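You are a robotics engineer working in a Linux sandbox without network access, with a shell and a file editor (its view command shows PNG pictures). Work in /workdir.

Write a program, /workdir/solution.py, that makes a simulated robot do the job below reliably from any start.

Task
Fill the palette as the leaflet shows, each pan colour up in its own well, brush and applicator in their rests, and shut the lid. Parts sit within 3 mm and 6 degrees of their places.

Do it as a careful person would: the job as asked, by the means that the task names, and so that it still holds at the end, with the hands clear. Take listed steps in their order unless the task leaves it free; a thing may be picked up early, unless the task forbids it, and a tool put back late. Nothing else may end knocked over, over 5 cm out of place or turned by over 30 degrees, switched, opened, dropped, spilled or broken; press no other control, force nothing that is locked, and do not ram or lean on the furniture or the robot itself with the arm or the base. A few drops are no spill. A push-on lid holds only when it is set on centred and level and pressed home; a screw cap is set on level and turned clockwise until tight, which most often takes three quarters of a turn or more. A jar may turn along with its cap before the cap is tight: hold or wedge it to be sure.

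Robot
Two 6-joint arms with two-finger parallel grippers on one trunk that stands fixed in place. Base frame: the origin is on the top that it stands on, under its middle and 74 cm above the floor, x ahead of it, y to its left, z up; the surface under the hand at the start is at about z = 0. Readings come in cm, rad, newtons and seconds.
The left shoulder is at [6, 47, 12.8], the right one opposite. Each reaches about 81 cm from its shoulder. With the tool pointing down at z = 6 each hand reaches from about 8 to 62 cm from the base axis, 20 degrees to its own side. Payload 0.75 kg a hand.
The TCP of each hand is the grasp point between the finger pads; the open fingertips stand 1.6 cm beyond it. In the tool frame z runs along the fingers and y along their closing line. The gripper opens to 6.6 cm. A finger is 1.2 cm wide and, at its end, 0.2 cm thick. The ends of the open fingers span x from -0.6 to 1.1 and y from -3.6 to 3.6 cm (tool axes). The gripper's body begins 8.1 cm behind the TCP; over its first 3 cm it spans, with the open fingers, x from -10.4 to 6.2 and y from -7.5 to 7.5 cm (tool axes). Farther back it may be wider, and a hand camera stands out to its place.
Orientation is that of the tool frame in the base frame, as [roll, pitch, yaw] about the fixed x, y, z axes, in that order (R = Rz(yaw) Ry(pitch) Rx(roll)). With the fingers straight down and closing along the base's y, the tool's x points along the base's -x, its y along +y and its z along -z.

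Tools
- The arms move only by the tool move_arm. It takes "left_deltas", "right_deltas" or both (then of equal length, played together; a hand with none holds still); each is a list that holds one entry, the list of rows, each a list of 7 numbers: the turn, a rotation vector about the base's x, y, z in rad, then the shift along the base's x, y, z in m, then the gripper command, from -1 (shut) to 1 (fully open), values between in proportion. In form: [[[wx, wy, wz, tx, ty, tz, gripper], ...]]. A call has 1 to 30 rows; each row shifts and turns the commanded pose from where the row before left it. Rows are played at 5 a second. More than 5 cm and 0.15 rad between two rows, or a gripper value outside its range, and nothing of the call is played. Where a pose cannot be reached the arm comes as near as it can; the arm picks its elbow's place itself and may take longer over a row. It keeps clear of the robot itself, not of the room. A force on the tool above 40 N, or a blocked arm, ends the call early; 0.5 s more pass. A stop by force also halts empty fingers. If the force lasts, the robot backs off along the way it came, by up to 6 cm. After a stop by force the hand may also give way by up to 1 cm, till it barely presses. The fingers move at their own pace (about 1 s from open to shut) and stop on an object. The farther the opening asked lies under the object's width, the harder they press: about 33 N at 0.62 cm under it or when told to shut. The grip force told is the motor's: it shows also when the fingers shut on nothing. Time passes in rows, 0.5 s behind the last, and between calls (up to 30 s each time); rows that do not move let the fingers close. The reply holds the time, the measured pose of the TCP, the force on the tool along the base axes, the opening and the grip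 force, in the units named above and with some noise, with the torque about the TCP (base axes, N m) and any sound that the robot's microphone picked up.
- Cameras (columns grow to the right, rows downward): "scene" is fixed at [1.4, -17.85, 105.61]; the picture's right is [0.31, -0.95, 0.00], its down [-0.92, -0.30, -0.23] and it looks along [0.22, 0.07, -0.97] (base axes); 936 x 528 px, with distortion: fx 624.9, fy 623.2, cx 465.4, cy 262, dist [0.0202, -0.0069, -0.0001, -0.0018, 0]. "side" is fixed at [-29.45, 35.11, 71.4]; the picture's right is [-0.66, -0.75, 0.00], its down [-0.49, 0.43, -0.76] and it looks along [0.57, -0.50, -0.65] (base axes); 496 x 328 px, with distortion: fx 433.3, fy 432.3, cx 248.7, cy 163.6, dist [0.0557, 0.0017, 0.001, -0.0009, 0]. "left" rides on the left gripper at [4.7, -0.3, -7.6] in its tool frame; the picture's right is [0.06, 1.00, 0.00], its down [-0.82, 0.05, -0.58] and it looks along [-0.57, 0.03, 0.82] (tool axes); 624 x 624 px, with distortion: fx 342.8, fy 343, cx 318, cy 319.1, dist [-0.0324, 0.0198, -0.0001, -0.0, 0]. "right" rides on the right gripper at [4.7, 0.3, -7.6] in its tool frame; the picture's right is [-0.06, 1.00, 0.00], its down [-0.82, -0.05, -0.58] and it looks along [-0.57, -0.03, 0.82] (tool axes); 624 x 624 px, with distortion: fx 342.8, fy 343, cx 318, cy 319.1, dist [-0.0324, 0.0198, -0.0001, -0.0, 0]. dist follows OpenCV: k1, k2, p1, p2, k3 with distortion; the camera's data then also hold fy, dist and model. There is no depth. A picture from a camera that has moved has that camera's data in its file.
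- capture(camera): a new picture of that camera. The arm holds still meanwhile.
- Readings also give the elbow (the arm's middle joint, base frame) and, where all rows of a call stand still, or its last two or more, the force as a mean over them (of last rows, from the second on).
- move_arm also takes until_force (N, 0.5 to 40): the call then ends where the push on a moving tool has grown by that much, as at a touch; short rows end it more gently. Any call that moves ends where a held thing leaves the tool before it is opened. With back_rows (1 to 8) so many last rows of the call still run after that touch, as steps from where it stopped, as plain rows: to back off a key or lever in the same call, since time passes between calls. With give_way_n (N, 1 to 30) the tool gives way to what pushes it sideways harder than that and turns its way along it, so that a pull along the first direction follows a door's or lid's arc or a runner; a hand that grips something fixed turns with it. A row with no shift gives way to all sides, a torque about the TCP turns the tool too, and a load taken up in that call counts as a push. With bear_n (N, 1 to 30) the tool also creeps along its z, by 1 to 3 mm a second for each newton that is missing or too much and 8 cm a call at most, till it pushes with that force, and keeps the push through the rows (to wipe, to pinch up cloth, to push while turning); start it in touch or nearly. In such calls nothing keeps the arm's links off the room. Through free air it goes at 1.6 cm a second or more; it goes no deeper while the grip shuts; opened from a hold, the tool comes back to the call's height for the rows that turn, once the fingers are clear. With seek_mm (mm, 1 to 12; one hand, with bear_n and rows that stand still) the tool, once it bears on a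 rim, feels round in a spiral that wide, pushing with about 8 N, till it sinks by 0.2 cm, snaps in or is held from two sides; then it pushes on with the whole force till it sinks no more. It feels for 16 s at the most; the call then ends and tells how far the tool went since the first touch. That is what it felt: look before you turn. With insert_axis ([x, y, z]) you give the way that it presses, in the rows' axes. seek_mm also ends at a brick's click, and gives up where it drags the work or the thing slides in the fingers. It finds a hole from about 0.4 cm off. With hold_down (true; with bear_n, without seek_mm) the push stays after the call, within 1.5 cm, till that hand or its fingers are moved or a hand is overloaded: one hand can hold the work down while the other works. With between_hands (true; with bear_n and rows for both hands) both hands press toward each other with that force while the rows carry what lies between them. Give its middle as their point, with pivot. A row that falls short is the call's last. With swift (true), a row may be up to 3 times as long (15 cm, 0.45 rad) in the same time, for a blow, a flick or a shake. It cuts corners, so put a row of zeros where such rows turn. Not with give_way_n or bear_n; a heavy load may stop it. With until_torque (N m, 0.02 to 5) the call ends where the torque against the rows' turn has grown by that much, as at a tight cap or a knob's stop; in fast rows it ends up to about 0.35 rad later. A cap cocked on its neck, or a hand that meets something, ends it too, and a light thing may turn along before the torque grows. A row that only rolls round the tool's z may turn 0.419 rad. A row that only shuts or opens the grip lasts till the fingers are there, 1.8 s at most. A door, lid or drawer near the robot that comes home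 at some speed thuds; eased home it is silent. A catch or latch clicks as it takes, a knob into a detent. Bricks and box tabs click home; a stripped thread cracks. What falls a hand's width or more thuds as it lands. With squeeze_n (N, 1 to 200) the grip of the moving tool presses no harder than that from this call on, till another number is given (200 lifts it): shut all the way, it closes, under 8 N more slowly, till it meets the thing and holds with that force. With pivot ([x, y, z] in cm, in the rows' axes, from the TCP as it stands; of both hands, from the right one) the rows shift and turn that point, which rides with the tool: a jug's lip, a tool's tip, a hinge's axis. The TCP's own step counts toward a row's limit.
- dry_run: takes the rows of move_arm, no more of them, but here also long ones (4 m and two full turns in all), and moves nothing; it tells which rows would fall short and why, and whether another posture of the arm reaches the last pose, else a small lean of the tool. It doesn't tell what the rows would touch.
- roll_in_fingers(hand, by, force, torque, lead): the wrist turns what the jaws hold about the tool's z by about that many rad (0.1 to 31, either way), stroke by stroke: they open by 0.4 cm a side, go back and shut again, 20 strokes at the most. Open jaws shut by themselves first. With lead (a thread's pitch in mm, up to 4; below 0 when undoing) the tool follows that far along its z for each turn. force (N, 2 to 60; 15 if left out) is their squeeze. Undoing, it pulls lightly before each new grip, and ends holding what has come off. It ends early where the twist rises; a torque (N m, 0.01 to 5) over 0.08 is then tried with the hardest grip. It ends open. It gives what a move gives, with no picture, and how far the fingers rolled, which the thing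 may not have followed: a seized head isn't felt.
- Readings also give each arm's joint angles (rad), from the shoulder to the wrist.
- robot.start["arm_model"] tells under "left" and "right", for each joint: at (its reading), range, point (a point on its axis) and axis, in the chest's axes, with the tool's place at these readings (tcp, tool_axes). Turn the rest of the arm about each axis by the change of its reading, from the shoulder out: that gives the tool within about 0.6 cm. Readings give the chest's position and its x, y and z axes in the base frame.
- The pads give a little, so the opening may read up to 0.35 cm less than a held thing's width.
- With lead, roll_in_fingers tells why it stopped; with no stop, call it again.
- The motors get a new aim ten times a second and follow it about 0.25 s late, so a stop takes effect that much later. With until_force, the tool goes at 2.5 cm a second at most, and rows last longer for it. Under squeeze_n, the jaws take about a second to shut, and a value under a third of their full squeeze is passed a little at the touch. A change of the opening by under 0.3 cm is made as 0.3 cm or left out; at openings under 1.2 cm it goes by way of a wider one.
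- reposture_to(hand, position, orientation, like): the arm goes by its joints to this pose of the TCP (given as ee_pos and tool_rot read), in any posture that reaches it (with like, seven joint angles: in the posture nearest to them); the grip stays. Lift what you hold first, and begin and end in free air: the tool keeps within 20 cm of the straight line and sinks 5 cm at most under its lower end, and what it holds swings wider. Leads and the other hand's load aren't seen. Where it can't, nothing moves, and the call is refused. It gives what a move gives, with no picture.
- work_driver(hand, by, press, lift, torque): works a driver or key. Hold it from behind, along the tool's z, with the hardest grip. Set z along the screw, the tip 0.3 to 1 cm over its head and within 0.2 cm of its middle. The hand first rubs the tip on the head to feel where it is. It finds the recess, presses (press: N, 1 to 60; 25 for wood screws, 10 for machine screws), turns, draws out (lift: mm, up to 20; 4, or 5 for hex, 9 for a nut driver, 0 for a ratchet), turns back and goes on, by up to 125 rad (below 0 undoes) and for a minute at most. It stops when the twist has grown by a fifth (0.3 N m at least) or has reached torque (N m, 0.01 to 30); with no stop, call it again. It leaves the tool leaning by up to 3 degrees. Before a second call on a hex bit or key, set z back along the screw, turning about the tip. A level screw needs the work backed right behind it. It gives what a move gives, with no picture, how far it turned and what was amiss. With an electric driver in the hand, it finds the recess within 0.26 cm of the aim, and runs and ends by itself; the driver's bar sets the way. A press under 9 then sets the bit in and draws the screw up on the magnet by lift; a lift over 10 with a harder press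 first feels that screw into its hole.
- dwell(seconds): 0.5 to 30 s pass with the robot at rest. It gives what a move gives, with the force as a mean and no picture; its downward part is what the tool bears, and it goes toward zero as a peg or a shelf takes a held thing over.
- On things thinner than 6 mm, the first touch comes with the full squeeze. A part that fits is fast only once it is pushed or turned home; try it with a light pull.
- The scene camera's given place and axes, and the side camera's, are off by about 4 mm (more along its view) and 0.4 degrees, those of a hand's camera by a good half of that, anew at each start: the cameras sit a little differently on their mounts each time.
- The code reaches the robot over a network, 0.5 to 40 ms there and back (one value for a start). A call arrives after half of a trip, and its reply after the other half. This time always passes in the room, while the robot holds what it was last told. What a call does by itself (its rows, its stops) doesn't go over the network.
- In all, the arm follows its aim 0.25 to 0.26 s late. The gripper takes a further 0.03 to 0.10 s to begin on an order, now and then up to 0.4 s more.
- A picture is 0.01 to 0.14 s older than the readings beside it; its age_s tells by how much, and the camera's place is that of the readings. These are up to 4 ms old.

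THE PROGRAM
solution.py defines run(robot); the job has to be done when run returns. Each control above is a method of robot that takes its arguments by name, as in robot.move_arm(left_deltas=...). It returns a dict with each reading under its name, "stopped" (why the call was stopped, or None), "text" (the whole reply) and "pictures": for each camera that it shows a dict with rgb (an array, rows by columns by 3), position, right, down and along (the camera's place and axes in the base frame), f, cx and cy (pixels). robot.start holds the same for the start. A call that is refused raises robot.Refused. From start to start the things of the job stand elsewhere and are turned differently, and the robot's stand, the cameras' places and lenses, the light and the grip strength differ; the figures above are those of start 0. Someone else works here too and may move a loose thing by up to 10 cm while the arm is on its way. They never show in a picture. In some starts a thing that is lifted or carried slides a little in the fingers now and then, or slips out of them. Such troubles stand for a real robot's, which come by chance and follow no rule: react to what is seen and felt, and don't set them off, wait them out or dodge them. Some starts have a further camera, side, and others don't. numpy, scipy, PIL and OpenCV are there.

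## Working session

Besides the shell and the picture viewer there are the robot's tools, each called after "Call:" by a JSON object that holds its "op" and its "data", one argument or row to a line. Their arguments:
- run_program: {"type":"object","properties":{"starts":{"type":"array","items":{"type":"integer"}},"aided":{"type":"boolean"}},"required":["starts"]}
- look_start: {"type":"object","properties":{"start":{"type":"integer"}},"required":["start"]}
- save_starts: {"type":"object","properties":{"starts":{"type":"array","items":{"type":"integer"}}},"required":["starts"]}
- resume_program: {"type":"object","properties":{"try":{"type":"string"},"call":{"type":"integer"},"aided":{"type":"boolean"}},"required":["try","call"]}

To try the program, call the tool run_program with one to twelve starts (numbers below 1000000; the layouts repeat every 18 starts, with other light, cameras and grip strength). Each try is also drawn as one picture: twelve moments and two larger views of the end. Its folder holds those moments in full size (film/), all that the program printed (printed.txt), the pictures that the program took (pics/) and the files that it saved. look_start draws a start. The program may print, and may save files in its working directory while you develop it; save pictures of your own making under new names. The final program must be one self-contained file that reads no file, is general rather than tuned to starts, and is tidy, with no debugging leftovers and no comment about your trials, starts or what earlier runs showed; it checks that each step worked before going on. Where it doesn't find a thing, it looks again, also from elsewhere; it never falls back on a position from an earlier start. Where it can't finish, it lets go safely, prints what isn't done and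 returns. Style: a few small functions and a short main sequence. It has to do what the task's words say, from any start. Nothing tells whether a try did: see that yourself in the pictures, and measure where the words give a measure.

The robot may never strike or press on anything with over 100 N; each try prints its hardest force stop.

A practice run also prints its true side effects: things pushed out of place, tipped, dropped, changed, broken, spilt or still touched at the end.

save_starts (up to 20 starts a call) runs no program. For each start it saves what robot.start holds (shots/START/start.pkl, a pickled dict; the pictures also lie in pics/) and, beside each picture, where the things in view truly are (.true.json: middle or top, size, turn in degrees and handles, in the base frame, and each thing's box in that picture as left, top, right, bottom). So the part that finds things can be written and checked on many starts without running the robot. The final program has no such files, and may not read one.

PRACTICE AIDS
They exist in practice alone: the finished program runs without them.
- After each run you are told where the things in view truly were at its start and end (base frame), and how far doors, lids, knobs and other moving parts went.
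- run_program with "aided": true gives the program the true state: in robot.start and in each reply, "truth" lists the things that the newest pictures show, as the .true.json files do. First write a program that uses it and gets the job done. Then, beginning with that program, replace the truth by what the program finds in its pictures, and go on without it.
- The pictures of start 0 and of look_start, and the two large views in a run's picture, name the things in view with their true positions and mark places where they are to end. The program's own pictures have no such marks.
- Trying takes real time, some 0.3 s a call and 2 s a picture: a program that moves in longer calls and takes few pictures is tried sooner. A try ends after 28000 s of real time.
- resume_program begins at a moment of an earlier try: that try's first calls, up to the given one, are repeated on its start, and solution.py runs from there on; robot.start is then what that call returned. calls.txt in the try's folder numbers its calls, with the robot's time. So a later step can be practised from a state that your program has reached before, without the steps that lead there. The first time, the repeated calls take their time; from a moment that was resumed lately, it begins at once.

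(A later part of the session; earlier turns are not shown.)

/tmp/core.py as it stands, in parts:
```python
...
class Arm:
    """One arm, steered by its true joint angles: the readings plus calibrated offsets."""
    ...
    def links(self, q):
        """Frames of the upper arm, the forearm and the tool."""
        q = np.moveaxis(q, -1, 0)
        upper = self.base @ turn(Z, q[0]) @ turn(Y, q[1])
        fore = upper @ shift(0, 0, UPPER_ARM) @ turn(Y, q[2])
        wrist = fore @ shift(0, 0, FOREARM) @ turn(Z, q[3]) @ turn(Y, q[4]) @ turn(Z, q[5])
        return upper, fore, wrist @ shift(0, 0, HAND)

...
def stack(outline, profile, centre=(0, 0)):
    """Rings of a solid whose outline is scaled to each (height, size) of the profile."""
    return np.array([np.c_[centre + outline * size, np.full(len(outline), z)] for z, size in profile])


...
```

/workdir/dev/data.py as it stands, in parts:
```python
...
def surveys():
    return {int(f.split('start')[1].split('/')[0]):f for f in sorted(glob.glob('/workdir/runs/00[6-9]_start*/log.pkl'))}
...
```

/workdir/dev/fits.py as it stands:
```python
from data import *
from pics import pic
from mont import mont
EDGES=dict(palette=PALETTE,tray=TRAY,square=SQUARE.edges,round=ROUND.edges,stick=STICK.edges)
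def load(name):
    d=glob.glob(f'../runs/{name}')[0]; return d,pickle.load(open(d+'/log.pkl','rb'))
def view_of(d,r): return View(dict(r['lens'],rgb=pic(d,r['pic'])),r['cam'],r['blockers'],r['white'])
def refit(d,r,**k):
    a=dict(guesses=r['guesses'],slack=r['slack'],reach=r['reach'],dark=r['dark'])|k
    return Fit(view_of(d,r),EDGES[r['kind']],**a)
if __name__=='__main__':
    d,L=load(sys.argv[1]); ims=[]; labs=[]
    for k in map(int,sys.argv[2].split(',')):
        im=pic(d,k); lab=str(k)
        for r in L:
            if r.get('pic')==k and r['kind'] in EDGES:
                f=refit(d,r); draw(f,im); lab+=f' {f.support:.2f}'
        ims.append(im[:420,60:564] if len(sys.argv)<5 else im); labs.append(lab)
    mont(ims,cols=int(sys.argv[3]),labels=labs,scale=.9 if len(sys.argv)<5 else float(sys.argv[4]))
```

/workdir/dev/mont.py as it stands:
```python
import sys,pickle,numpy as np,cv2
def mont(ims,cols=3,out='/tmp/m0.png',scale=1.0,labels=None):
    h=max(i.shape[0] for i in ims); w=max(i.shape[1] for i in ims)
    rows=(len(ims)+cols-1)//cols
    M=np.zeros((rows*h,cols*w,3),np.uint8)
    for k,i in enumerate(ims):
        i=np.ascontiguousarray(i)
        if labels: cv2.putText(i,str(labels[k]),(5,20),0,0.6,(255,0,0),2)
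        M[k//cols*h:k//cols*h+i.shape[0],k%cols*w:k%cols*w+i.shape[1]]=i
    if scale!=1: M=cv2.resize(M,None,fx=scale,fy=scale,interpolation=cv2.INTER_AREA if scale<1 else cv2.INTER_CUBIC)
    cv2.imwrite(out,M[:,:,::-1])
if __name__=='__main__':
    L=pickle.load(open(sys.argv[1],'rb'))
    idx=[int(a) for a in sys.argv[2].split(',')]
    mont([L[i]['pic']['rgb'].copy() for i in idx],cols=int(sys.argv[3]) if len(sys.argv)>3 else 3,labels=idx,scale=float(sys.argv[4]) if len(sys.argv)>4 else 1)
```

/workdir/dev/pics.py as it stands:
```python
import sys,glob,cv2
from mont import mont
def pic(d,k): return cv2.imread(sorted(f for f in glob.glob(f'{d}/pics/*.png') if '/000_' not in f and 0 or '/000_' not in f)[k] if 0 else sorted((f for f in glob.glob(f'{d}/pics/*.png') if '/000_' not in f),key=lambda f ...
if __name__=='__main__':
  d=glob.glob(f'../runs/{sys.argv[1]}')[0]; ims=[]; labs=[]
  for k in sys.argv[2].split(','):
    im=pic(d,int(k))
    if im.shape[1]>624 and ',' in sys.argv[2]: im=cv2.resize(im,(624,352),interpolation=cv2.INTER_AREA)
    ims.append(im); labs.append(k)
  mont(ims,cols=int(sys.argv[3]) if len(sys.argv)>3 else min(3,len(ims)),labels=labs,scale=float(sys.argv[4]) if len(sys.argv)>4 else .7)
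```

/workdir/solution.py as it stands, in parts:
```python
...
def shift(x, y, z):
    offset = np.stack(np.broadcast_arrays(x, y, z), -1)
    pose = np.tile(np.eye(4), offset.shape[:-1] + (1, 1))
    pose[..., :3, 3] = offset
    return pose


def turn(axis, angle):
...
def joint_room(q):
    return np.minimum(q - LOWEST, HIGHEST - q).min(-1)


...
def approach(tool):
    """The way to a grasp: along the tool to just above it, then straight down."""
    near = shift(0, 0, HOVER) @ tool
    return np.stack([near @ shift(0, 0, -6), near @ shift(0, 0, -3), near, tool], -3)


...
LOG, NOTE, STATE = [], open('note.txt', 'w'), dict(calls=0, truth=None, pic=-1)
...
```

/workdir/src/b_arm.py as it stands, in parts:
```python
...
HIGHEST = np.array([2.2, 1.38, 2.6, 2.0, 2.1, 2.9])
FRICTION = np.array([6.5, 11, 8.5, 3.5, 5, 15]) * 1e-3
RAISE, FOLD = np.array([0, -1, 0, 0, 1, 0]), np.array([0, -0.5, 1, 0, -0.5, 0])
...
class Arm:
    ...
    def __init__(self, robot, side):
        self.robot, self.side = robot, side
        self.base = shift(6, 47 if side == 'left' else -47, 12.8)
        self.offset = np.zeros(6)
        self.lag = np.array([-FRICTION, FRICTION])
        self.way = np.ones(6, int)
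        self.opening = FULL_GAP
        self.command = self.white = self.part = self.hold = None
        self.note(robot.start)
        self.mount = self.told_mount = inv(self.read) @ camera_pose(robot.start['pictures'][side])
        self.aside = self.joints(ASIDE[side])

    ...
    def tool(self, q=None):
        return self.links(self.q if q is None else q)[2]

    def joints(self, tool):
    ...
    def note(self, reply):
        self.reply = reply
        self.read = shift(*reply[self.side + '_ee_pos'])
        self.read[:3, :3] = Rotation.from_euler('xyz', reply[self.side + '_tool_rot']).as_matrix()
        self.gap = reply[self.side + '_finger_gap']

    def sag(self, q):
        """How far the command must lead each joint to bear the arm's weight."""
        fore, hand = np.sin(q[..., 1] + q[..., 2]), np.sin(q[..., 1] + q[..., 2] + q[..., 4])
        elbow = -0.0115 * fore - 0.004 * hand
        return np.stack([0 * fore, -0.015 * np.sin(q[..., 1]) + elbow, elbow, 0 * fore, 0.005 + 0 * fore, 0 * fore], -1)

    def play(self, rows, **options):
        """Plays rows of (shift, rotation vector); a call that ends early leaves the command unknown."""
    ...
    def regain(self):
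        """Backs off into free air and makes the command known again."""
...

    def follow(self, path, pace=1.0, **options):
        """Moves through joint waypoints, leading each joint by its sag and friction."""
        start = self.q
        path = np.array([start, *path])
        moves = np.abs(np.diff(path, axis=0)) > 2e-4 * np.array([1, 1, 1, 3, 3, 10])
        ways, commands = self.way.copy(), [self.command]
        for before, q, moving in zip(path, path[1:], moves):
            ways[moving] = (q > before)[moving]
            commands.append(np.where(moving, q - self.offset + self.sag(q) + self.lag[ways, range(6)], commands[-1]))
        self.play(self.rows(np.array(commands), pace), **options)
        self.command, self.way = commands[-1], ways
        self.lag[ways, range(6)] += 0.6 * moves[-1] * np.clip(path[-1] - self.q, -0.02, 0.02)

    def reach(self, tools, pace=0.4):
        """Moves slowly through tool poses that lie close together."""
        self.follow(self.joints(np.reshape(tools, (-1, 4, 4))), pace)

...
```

View /tmp/m0.png

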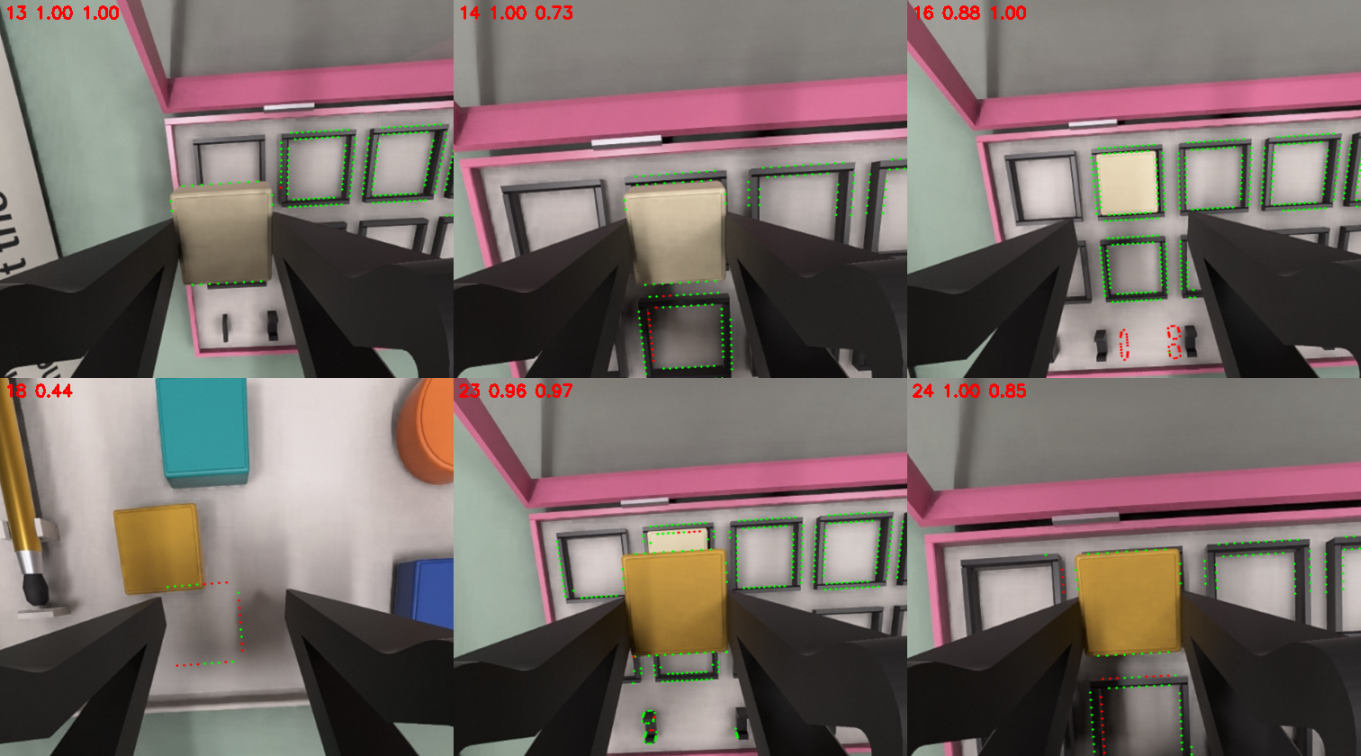

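```bash
cd /workdir; cat > dev/lag2.py <<'E'
from fits import *
rows=[]
for n,f in surveys().items():
    for side,q0,q,cmd,got,way in pickle.load(open(f,'rb'))[1]: rows.append((n,side,q,q-q0,got-cmd,way,1.0))
for name in sys.argv[1:]:
  for d in glob.glob('../runs/'+name):
    for r in pickle.load(open(d+'/log.pkl','rb')):
        if r['kind']=='move' and r['call']<float(os.environ.get('N',9999)):
            P=np.vstack([r['q0'],r['path']]); rows.append((int(d.split('start')[1]),r['side'],P[-1],P[-1]-P[-2],r['q']-r['offset']-r['command'],r['way'],r['pace']))
q=np.array([r[2] for r in rows]); dq=np.array([r[3] for r in rows]); e=np.array([r[4] for r in rows])*1e3; s=np.array([r[5] for r in rows])*2.-1; pace=np.array([r[6] for r in rows])
arm=Arm(type('R',(),dict(start=pickle.load(open('../shots/0/start.pkl','rb')))),'left')
def gravity(q):
    "derivatives of the heights of upper arm, forearm and hand"
    def H(q):
        u,f,t=arm.links(q); return np.stack([u[...,2,2],f[...,2,2],t[...,2,2],t[...,2,0]],-1)
    return np.stack([(H(q+1e-4*np.eye(6)[j])-H(q))/1e-4 for j in range(6)],1)
G=gravity(q)
if __name__=='__main__':
  for j in range(6):
    big=(np.abs(dq[:,j])>.03)&(pace==1)
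    A=np.c_[np.ones(len(q)),G[:,j],s[:,j],s[:,j]*G[:,j].sum(1)]
    c=np.linalg.solve(A[big].T@A[big]+.02*np.eye(7),A[big].T@e[big,j]); r=e[:,j]-A@c
    per=[np.mean((r*s[:,j])[big&np.array([x[0]==n and x[1]==sd for x in rows])]) for n in sorted({x[0] for x in rows}) for sd in ['right']]
    print(j,big.sum(),c.round(1),'sd',r[big].std().round(1),'per-start friction sd',np.nanstd(per).round(1),'| slow',(r*s[:,j])[pace<1].round(0)[:22])
  print((dq[pace<1][:22]*1e3).round(0).T)
E
N=62 dev/pd lag2.py 010_start1 2>&1 | grep -v Warn
```

```text
Traceback (most recent call last):
  File "/workdir/dev/lag2.py", line 4, in <module>
    for side,q0,q,cmd,got,way in pickle.load(open(f,'rb'))[1]: rows.append((n,side,q,q-q0,got-cmd,way,1.0))
        ^^^^^^^^^^^^^^^^^^^^^
ValueError: not enough values to unpack (expected 6, got 4)
```

```bash
cd /workdir; sed -i 's/^for n,f in surveys().items():/for n,f in [x for x in surveys().items() if x[0]>20]:/' dev/lag2.py; N=62 dev/pd lag2.py 010_start1 2>&1 | grep -v Warn
```

```text
  return _methods._mean(a, axis=axis, dtype=dtype,
  ret = ret.dtype.type(ret / rcount)
0 145 [ 0.4  0.   0.   0.   0.  -5.4  0. ] sd 4.0 per-start friction sd 2.6 | slow [-2. -2. -3.  7.  0. -1.  3.  2. -3. -0. -0.  0.]
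1 148 [  4.7 -10.5  -8.9  -6.9  -2.4  -6.7   4. ] sd 3.5 per-start friction sd 1.5 | slow [  2.   2.  -4.   3.  -1.  -1.  11.   4.  -2.  -7.  -8. -10.]
2 142 [ -0.9   0.  -13.8  11.1  -3.6  -9.2  -3.7] sd 4.4 per-start friction sd 1.7 | slow [ -0.   0.   5.  -5.  -2.   2.  -0. -11. -14. -21. -23.  16.]
3 48 [ 1.3  0.   0.  -7.6 -2.6 -5.2  2.7] sd 2.2 per-start friction sd 1.0 | slow [-2.  3.  2.  0.  8.  5.  1.  2.  2.  2. -0.  3.]
4 119 [ -2.1   0.    0.  -18.4   2.9   0.   -2.2] sd 3.1 per-start friction sd 1.1 | slow [ -3.  -3.   1.   1.  -5.   4.  -7.  -2.   2.   4. -12.  13.]
5 146 [ 0.4  0.   0.   0.  -0.  -6.8 -0. ] sd 4.8 per-start friction sd 2.6 | slow [ 6. -9.  4. -6. -3. -5.  8. -2.  7.  6. -2. 11.]
[[  13.    3.   -0.  -13.  -15.   32.  -41.   14.    9.    8.    1.   -0.]
 [  54.   -6.   41.  -43.   21.   65.  -54.  -15.   65.   66.    5.   18.]
 [  57.   -1.   19.  -66.   72.  -46.   88.  -80.  -22.  -25.  -11.   16.]
 [  11.   -0.    2.   -8.   -8.  -61.   64.    6.    2.    1.   -1.    6.]
 [-112.   -2.  -55.  109.  -94.   67. -143.   95.  -44.  -41.    3.  -35.]
 [  -7.   23.  -10.    4.    8.   46.  -50.   -7.    0.    1.    8.  -11.]]
```

```bash
cd /workdir; python - <<'E'
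s=open('src/b_arm.py').read()
s=s.replace('''        self.lag = np.array([-FRICTION, FRICTION])
        self.way = np.ones(6, int)
''','''        self.friction, self.way = FRICTION.copy(), np.zeros(6)
''').replace("FRICTION = np.array([6.5, 11, 8.5, 3.5, 5, 15]) * 1e-3","FRICTION = np.array([5, 9, 7, 4, 2.5, 7]) * 1e-3")
a=s.index('    def follow'); b=s.index('    def reach')
s=s[:a]+'''    def follow(self, path, pace=1.0):
        """Moves through joint waypoints, leading each joint by its sag and friction, and by what it still lacked."""
        path = np.array([self.q, *path])
        lacking = self.command - (path[0] - self.offset + self.sag(path[0]) + self.way * self.friction)
        lacking = np.clip(lacking, -0.02, 0.02) * (pace < 1)
        way, commands = self.way.copy(), [self.command]
        for before, q in zip(path, path[1:]):
            moving = np.abs(q - before) > 4e-4 * np.array([1, 1, 1, 2, 2, 10])
            way[moving] = np.sign(q - before)[moving]
            commands.append(np.where(moving, q - self.offset + self.sag(q) + way * self.friction + lacking, commands[-1]))
        self.play(self.rows(np.array(commands), pace))
        self.command, self.way = commands[-1], way

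'''+s[b:]
open('src/b_arm.py','w').write(s)
E
cat > /tmp/exp.py <<'E'
import pickle
def run(robot):
    rng=np.random.default_rng(0); LOG=[]
    arms=[Arm(robot,s) for s in ('left','right')]
    for a in arms: a.regain(); a.follow([a.q+.1*RAISE,a.aside])
    for a in arms:
        sg=1 if a.side=='left' else -1
        for k in range(7):
            while True:
                T=shift(rng.uniform(18,40),sg*rng.uniform(2,40),22)@turn(Z,rng.uniform(-3,3))@turn(Y,np.pi+rng.uniform(-.3,.3))
                if joint_room(a.joints(approach(T))).min()>.05: break
            def go(tag,path,pace):
                q0=a.q; w0=a.way.copy(); c0=a.command; a.follow(a.joints(np.reshape(path,(-1,4,4))),pace)
                LOG.append(dict(tag=tag,side=a.side,q0=q0,w0=w0,c0=c0,goal=a.joints(np.reshape(path,(-1,4,4))[-1]),q=a.q,w=a.way.copy(),c=a.command,T=np.reshape(path,(-1,4,4))[-1],got=a.tool()))
            def wait(tag):
                q0=a.q; a.note(robot.dwell(seconds=1.0)); LOG.append(dict(tag=tag,side=a.side,q0=q0,q=a.q))
            go('W2',approach(T)[0],1)
            if k<2: wait('wait')
            go('W1',approach(T)[1:3],.4)
            if k<2: wait('wait')
            go('gate',shift(0,0,.8)@T,.15)
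            go('gate2',shift(0,0,.8)@T,.15)
            go('gate3',shift(0,0,.8)@T,.15)
            go('half',shift(0,0,.45)@T,.1)
            go('end',T,.1)
            go('up',approach(T)[2::-1],.4)
        a.follow([a.aside])
    pickle.dump(LOG,open('log.pkl','wb'))
E
cat src/[a-j]_*.py /tmp/exp.py > solution.py
```

```text
(no output)
```

Call:
{"op": "run_program", "data": {
  "starts": [1,23],
  "aided": true
}}

```text
start 1: the program ran to its end; ended at 255 s after 130 calls; force stops 0; side effects: none; picture: runs/011_start1/film.png
truly, at the start (base frame, cm): cream colour palette middle [26.4, -16.6, 1.2], turned -175.0 degrees; square colour pan middle [32.7, -41.6, 1.1], turned -45.0 degrees; square colour pan middle [30.9, 8.4, 1.1], turned -90.0 degrees; square colour pan middle [40.0, -38.3, 1.1], turned -90.0 degrees; square colour pan middle [30.7, 20.8, 1.1], turned -90.0 degrees; square colour pan middle [39.9, 8.5, 1.1], turned -90.0 degrees; square colour pan middle [40.0, -44.5, 1.1], turned -90.0 degrees; square colour pan middle [27.8, -36.9, 1.1], turned -89.0 degrees; square colour pan middle [39.7, 20.9, 1.1], turned -90.0 degrees; square colour pan middle [30.8, 14.6, 1.1], turned -90.0 degrees; square colour pan middle [40.0, -50.7, 1.1], turned -90.0 degrees; round blusher pan middle [31.0, -50.7, 1.1], turned -90.0 degrees; round blusher pan middle [39.8, 14.7, 1.1], turned -90.0 degrees; lip brush middle [24.1, -44.5, 1.4], turned -90.0 degrees; sponge applicator middle [23.9, 14.6, 1.4], turned -90.0 degrees; palette lid middle [27.4, -28.8, 7.7], turned to 118.7 degrees (shut 0.0, open 120.0)
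truly, at the end (base frame, cm): cream colour palette middle [26.4, -16.6, 1.2], turned -175.0 degrees; square colour pan middle [32.7, -41.6, 1.1], turned -45.0 degrees; square colour pan middle [30.9, 8.4, 1.1], turned -90.0 degrees; square colour pan middle [40.0, -38.3, 1.1], turned -90.0 degrees; square colour pan middle [30.7, 20.8, 1.1], turned -90.0 degrees; square colour pan middle [39.9, 8.5, 1.1], turned -90.0 degrees; square colour pan middle [40.0, -44.5, 1.1], turned -90.0 degrees; square colour pan middle [27.8, -36.9, 1.1], turned -89.0 degrees; square colour pan middle [39.7, 20.9, 1.1], turned -90.0 degrees; square colour pan middle [30.8, 14.6, 1.1], turned -90.0 degrees; square colour pan middle [40.0, -50.7, 1.1], turned -90.0 degrees; round blusher pan middle [31.0, -50.7, 1.1], turned -90.0 degrees; round blusher pan middle [39.8, 14.7, 1.1], turned -90.0 degrees; lip brush middle [24.1, -44.5, 1.4], turned -90.0 degrees; sponge applicator middle [23.9, 14.6, 1.4], turned -90.0 degrees; folded pyjama top middle [32.5, 42.2, 3.1], turned -90.0 degrees
truly, parts that move: palette lid turns from 0 (shut) to 120 (open) degrees: 118.7 at the start, 118.7 to 118.7 on the way, 118.7 at the end

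start 23: the program ran to its end; ended at 253 s after 130 calls; force stops 0; side effects: none; picture: runs/011_start23/film.png
truly, at the start (base frame, cm): cream colour palette middle [27.4, -18.5, 1.2], turned 168.0 degrees; square colour pan middle [31.4, -41.0, 1.1], turned -177.0 degrees; square colour pan middle [31.6, 8.0, 1.1], turned -87.0 degrees; square colour pan middle [45.2, -32.1, 0.7], turned -99.0 degrees; square colour pan middle [30.9, 20.4, 1.1], turned -87.0 degrees; square colour pan middle [40.6, 8.5, 1.1], turned -87.0 degrees; square colour pan middle [42.3, -41.5, 1.1], turned -117.0 degrees; square colour pan middle [36.3, -38.5, 1.1], turned -27.0 degrees; square colour pan middle [39.9, 20.9, 1.1], turned -87.0 degrees; square colour pan middle [31.3, 14.2, 1.1], turned -87.0 degrees; square colour pan middle [41.3, -51.5, 1.1], turned -91.0 degrees; round blusher pan middle [32.3, -51.3, 1.1], turned -91.0 degrees; round blusher pan middle [40.3, 14.7, 1.1], turned -87.0 degrees; lip brush middle [25.4, -45.1, 1.4], turned -91.0 degrees; sponge applicator middle [24.3, 13.8, 1.4], turned -87.0 degrees; palette lid middle [24.9, -30.5, 7.7], turned to 118.7 degrees (shut 0.0, open 120.0)
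truly, at the end (base frame, cm): cream colour palette middle [27.4, -18.5, 1.2], turned 168.0 degrees; square colour pan middle [31.4, -41.0, 1.1], turned -177.0 degrees; square colour pan middle [31.6, 8.0, 1.1], turned -87.0 degrees; square colour pan middle [45.2, -32.1, 0.7], turned -99.0 degrees; square colour pan middle [30.9, 20.4, 1.1], turned -87.0 degrees; square colour pan middle [40.6, 8.5, 1.1], turned -87.0 degrees; square colour pan middle [42.3, -41.5, 1.1], turned -117.0 degrees; square colour pan middle [36.3, -38.5, 1.1], turned -27.0 degrees; square colour pan middle [39.9, 20.9, 1.1], turned -87.0 degrees; square colour pan middle [31.3, 14.2, 1.1], turned -87.0 degrees; square colour pan middle [41.3, -51.5, 1.1], turned -91.0 degrees; round blusher pan middle [32.3, -51.3, 1.1], turned -91.0 degrees; round blusher pan middle [40.3, 14.7, 1.1], turned -87.0 degrees; lip brush middle [25.4, -45.1, 1.4], turned -91.0 degrees; sponge applicator middle [24.3, 13.8, 1.4], turned -87.0 degrees; folded pyjama top middle [32.5, 42.2, 3.1], turned -90.0 degrees
truly, parts that move: palette lid turns from 0 (shut) to 120 (open) degrees: 118.7 at the start, 118.7 to 118.7 on the way, 118.7 at the end
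```

```bash
cd /workdir; ls; ls src dev runs; wc -l src/*.py; cat src/a_geom.py src/b_arm.py
```

```text
dev
pics
runs
shots
solution.py
src
start0
dev:
ba.pkl
ba.py
base.py
build
cal.pkl
cam.py
col.py
data.py
fing.py
fits.py
grip.py
kin.py
lag.py
lag2.py
lay18.py
loc.py
m2.py
mont.py
pd
pics.py
r1.py
r2.py
t1.py
t2.py
t3.py
t4.py

runs:
002_start15
003_start1
004_start1
005_start1
006_start18
006_start19
006_start20
007_start21
007_start22
007_start23
007_start24
007_start25
007_start26
007_start27
007_start28
007_start29
007_start30
007_start31
007_start32
008_start33
008_start34
008_start35
009_start1
010_start1
011_start1
011_start23

src:
a_geom.py
b_arm.py
b_shapes.py
c_view.py
d_fit.py
e_find.py
f_leaf.py
g_bench.py
h_plan.py
i_move.py
j_work.py
k_main.py
z_debug.py
   70 src/a_geom.py
  139 src/b_arm.py
   90 src/b_shapes.py
   55 src/c_view.py
   79 src/d_fit.py
  154 src/e_find.py
   47 src/f_leaf.py
   63 src/g_bench.py
  127 src/h_plan.py
  205 src/i_move.py
  138 src/j_work.py
   64 src/k_main.py
  135 src/z_debug.py
 1366 total
"""Fills the make-up palette as its leaflet shows and shuts the lid.

Lengths are in cm, angles in rad, poses are 4 x 4 matrices in the robot's base frame.
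"""
from contextlib import suppress

import cv2
import numpy as np
from numpy.linalg import inv, norm
from scipy.ndimage import map_coordinates
from scipy.optimize import least_squares, linear_sum_assignment
from scipy.spatial.transform import Rotation

X, Y, Z = range(3)
DEG = np.pi / 180


class Setback(Exception):
    """A step did not work as planned; the robot looks again and tries anew."""


# ---------------------------------------------------------------- geometry

def shift(x, y, z):
    offset = np.stack(np.broadcast_arrays(x, y, z), -1)
    pose = np.tile(np.eye(4), offset.shape[:-1] + (1, 1))
    pose[..., :3, 3] = offset
    return pose


def turn(axis, angle):
    pose = np.tile(np.eye(4), np.shape(angle) + (1, 1))
    i, j = (axis + 1) % 3, (axis + 2) % 3
    pose[..., i, i] = pose[..., j, j] = np.cos(angle)
    pose[..., j, i] = np.sin(angle)
    pose[..., i, j] = -np.sin(angle)
    return pose


def pose_of(step):
    """The pose that a step (x, y, z, rotation vector) leads to."""
    pose = shift(*step[:3])
    pose[:3, :3] = cv2.Rodrigues(np.array(step[3:], float))[0]
    return pose


def step_of(pose):
    return np.concatenate([pose[..., :3, 3], Rotation.from_matrix(pose[..., :3, :3]).as_rotvec()], -1)


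def apply(pose, points):
    return points @ np.swapaxes(pose[..., :3, :3], -1, -2) + pose[..., None, :3, 3]


def unit(vectors):
    return vectors / (norm(vectors, axis=-1, keepdims=True) + 1e-9)


def yaw_of(pose):
    return np.arctan2(pose[1, 0], pose[0, 0])


def grid(*axes):
    return np.stack(np.meshgrid(*axes, indexing='ij'), -1).reshape(-1, len(axes))


def corners_of(pose, half):
    return apply(pose, grid(*[(-1, 1)] * 3) * half)


# ---------------------------------------------------------------- arms

UPPER_ARM, FOREARM, HAND, FULL_GAP = 30.58, 30.0, 19.98, 6.6
LOWEST = np.array([-2.2, -1.2, 0.33, -2.0, 0.3, -2.9])
HIGHEST = np.array([2.2, 1.38, 2.6, 2.0, 2.1, 2.9])
FRICTION = np.array([5, 9, 7, 4, 2.5, 7]) * 1e-3
RAISE, FOLD = np.array([0, -1, 0, 0, 1, 0]), np.array([0, -0.5, 1, 0, -0.5, 0])
DOWN = turn(Y, np.pi)
ASIDE = dict(left=shift(28, 50, 28) @ DOWN, right=shift(24, -64, 28) @ turn(Z, -0.7) @ DOWN)


class Arm:
    """One arm, steered by its true joint angles: the readings plus calibrated offsets."""

    def __init__(self, robot, side):
        self.robot, self.side = robot, side
        self.base = shift(6, 47 if side == 'left' else -47, 12.8)
        self.offset = np.zeros(6)
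        self.friction, self.way = FRICTION.copy(), np.zeros(6)
        self.opening = FULL_GAP
        self.command = self.white = self.part = self.hold = None
        self.note(robot.start)
        self.mount = self.told_mount = inv(self.read) @ camera_pose(robot.start['pictures'][side])
        self.aside = self.joints(ASIDE[side])

    def links(self, q):
        """Frames of the upper arm, the forearm and the tool."""
        q = np.moveaxis(q, -1, 0)
        upper = self.base @ turn(Z, q[0]) @ turn(Y, q[1])
        fore = upper @ shift(0, 0, UPPER_ARM) @ turn(Y, q[2])
        wrist = fore @ shift(0, 0, FOREARM) @ turn(Z, q[3]) @ turn(Y, q[4]) @ turn(Z, q[5])
        return upper, fore, wrist @ shift(0, 0, HAND)

    def tool(self, q=None):
        return self.links(self.q if q is None else q)[2]

    def joints(self, tool):
        x, y, z = np.moveaxis((inv(self.base) @ tool @ shift(0, 0, -HAND))[..., :3, 3], -1, 0)
        cosine = (x * x + y * y + z * z - UPPER_ARM ** 2 - FOREARM ** 2) / (2 * UPPER_ARM * FOREARM)
        bend = np.arccos(np.clip(cosine, -1, 1))
        waist = np.arctan2(y, x)
        lean = np.arctan2(np.hypot(x, y), z) - np.arctan2(FOREARM * np.sin(bend), UPPER_ARM + FOREARM * np.cos(bend))
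        wrist = turn(Y, -lean - bend) @ turn(Z, -waist) @ tool
        return np.stack([waist, lean, bend, np.arctan2(wrist[..., 1, 2], wrist[..., 0, 2]),
                         np.arccos(np.clip(wrist[..., 2, 2], -1, 1)),
                         np.arctan2(wrist[..., 2, 1], -wrist[..., 2, 0])], -1)

    @property
    def q(self):
        return self.joints(self.read) + self.offset

    def note(self, reply):
        self.reply = reply
        self.read = shift(*reply[self.side + '_ee_pos'])
        self.read[:3, :3] = Rotation.from_euler('xyz', reply[self.side + '_tool_rot']).as_matrix()
        self.gap = reply[self.side + '_finger_gap']

    def sag(self, q):
        """How far the command must lead each joint to bear the arm's weight."""
        fore, hand = np.sin(q[..., 1] + q[..., 2]), np.sin(q[..., 1] + q[..., 2] + q[..., 4])
        elbow = -0.0115 * fore - 0.004 * hand
        return np.stack([0 * fore, -0.015 * np.sin(q[..., 1]) + elbow, elbow, 0 * fore, 0.005 + 0 * fore, 0 * fore], -1)

    def play(self, rows, **options):
        """Plays rows of (shift, rotation vector); a call that ends early leaves the command unknown."""
        rows = [[*row[3:], *(row[:3] / 100), 2 * self.opening / FULL_GAP - 1] for row in np.array(rows, float)]
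        for first in range(0, len(rows), 30):
            self.note(self.robot.move_arm(**{self.side + '_deltas': [rows[first:first + 30]]}, **options))
            if self.reply['stopped'] or 'out of reach' in self.reply['text']:
                self.command = None
                raise Setback(f"the {self.side} arm stopped: {self.reply['stopped'] or 'out of reach'}")

    def grip(self, opening, **options):
        self.opening = min(opening, FULL_GAP)
        self.play(np.zeros((1, 6)), **options)

    def regain(self):
        """Backs off into free air and makes the command known again."""
        if self.read[2, 3] < 15:
            with suppress(Setback):
                self.play([[0, 0, 0.5, 0, 0, 0]] * 3 + [[*-1.5 * self.read[:3, 2], 0, 0, 0]] * 3)
        q = self.joints(self.read)
        q = q + 0.03 * RAISE + max(0.5 - q[2], 0) * FOLD
        goal = self.tool(q)
        self.note(self.robot.reposture_to(hand=self.side, position=list(goal[:3, 3]),
                                          orientation=list(Rotation.from_matrix(goal[:3, :3]).as_euler('xyz')),
                                          like=self.reply[self.side + '_joint angles']))
        self.command = q

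    def follow(self, path, pace=1.0):
        """Moves through joint waypoints, leading each joint by its sag and friction, and by what it still lacked."""
        path = np.array([self.q, *path])
        lacking = self.command - (path[0] - self.offset + self.sag(path[0]) + self.way * self.friction)
        lacking = np.clip(lacking, -0.02, 0.02) * (pace < 1)
        way, commands = self.way.copy(), [self.command]
        for before, q in zip(path, path[1:]):
            moving = np.abs(q - before) > 4e-4 * np.array([1, 1, 1, 2, 2, 10])
            way[moving] = np.sign(q - before)[moving]
            commands.append(np.where(moving, q - self.offset + self.sag(q) + way * self.friction + lacking, commands[-1]))
        self.play(self.rows(np.array(commands), pace))
        self.command, self.way = commands[-1], way

    def reach(self, tools, pace=0.4):
        """Moves slowly through tool poses that lie close together."""
        self.follow(self.joints(np.reshape(tools, (-1, 4, 4))), pace)

    def look(self):
        picture = self.robot.capture(camera=self.side)['pictures'][self.side]
        self.read = camera_pose(picture) @ inv(self.told_mount)
        fingers = [apply(self.tool(), finger(self.gap, side, 8.3, 0.13).reshape(-1, 3)) for side in (-1, 1)]
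        return View(picture, self.tool() @ self.mount, fingers, self.white)

    def rows(self, commands, pace):
        """Rows that lead through the commands, easing in and out."""
        def between(poses):
            spins = Rotation.from_matrix(poses[1:, :3, :3] @ np.swapaxes(poses[:-1, :3, :3], 1, 2)).as_rotvec()
            return np.hstack([np.diff(poses[:, :3, 3], axis=0), spins])
        dense = densify(commands, 0.02)
        steps = between(self.tool(dense))
        length = np.r_[0, np.cumsum(np.maximum(norm(steps[:, :3], axis=1) / 4.5, norm(steps[:, 3:], axis=1) / 0.135))]
        length /= pace
        count = int(length[-1]) + (3 if length[-1] > 1 else 1)
        eased = np.cumsum(np.r_[0, [min(k + 1, count - k, 3) for k in range(count)]])
        marks = eased / eased[-1] * length[-1]
        return between(self.tool(np.stack([np.interp(marks, length, joint) for joint in dense.T], -1)))


def densify(path, step):
    legs = [np.linspace(a, b, 2 + int(np.abs(b - a).max() / step))[1:] for a, b in zip(path, path[1:])]
    return np.vstack([path[:1], *legs])


def camera_pose(picture):
    pose = shift(*picture['position'])
    axes = np.array([picture['right'], picture['down'], picture['along']]).T
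    pose[:3, :3] = Rotation.from_matrix(axes).as_matrix()
    return pose
```

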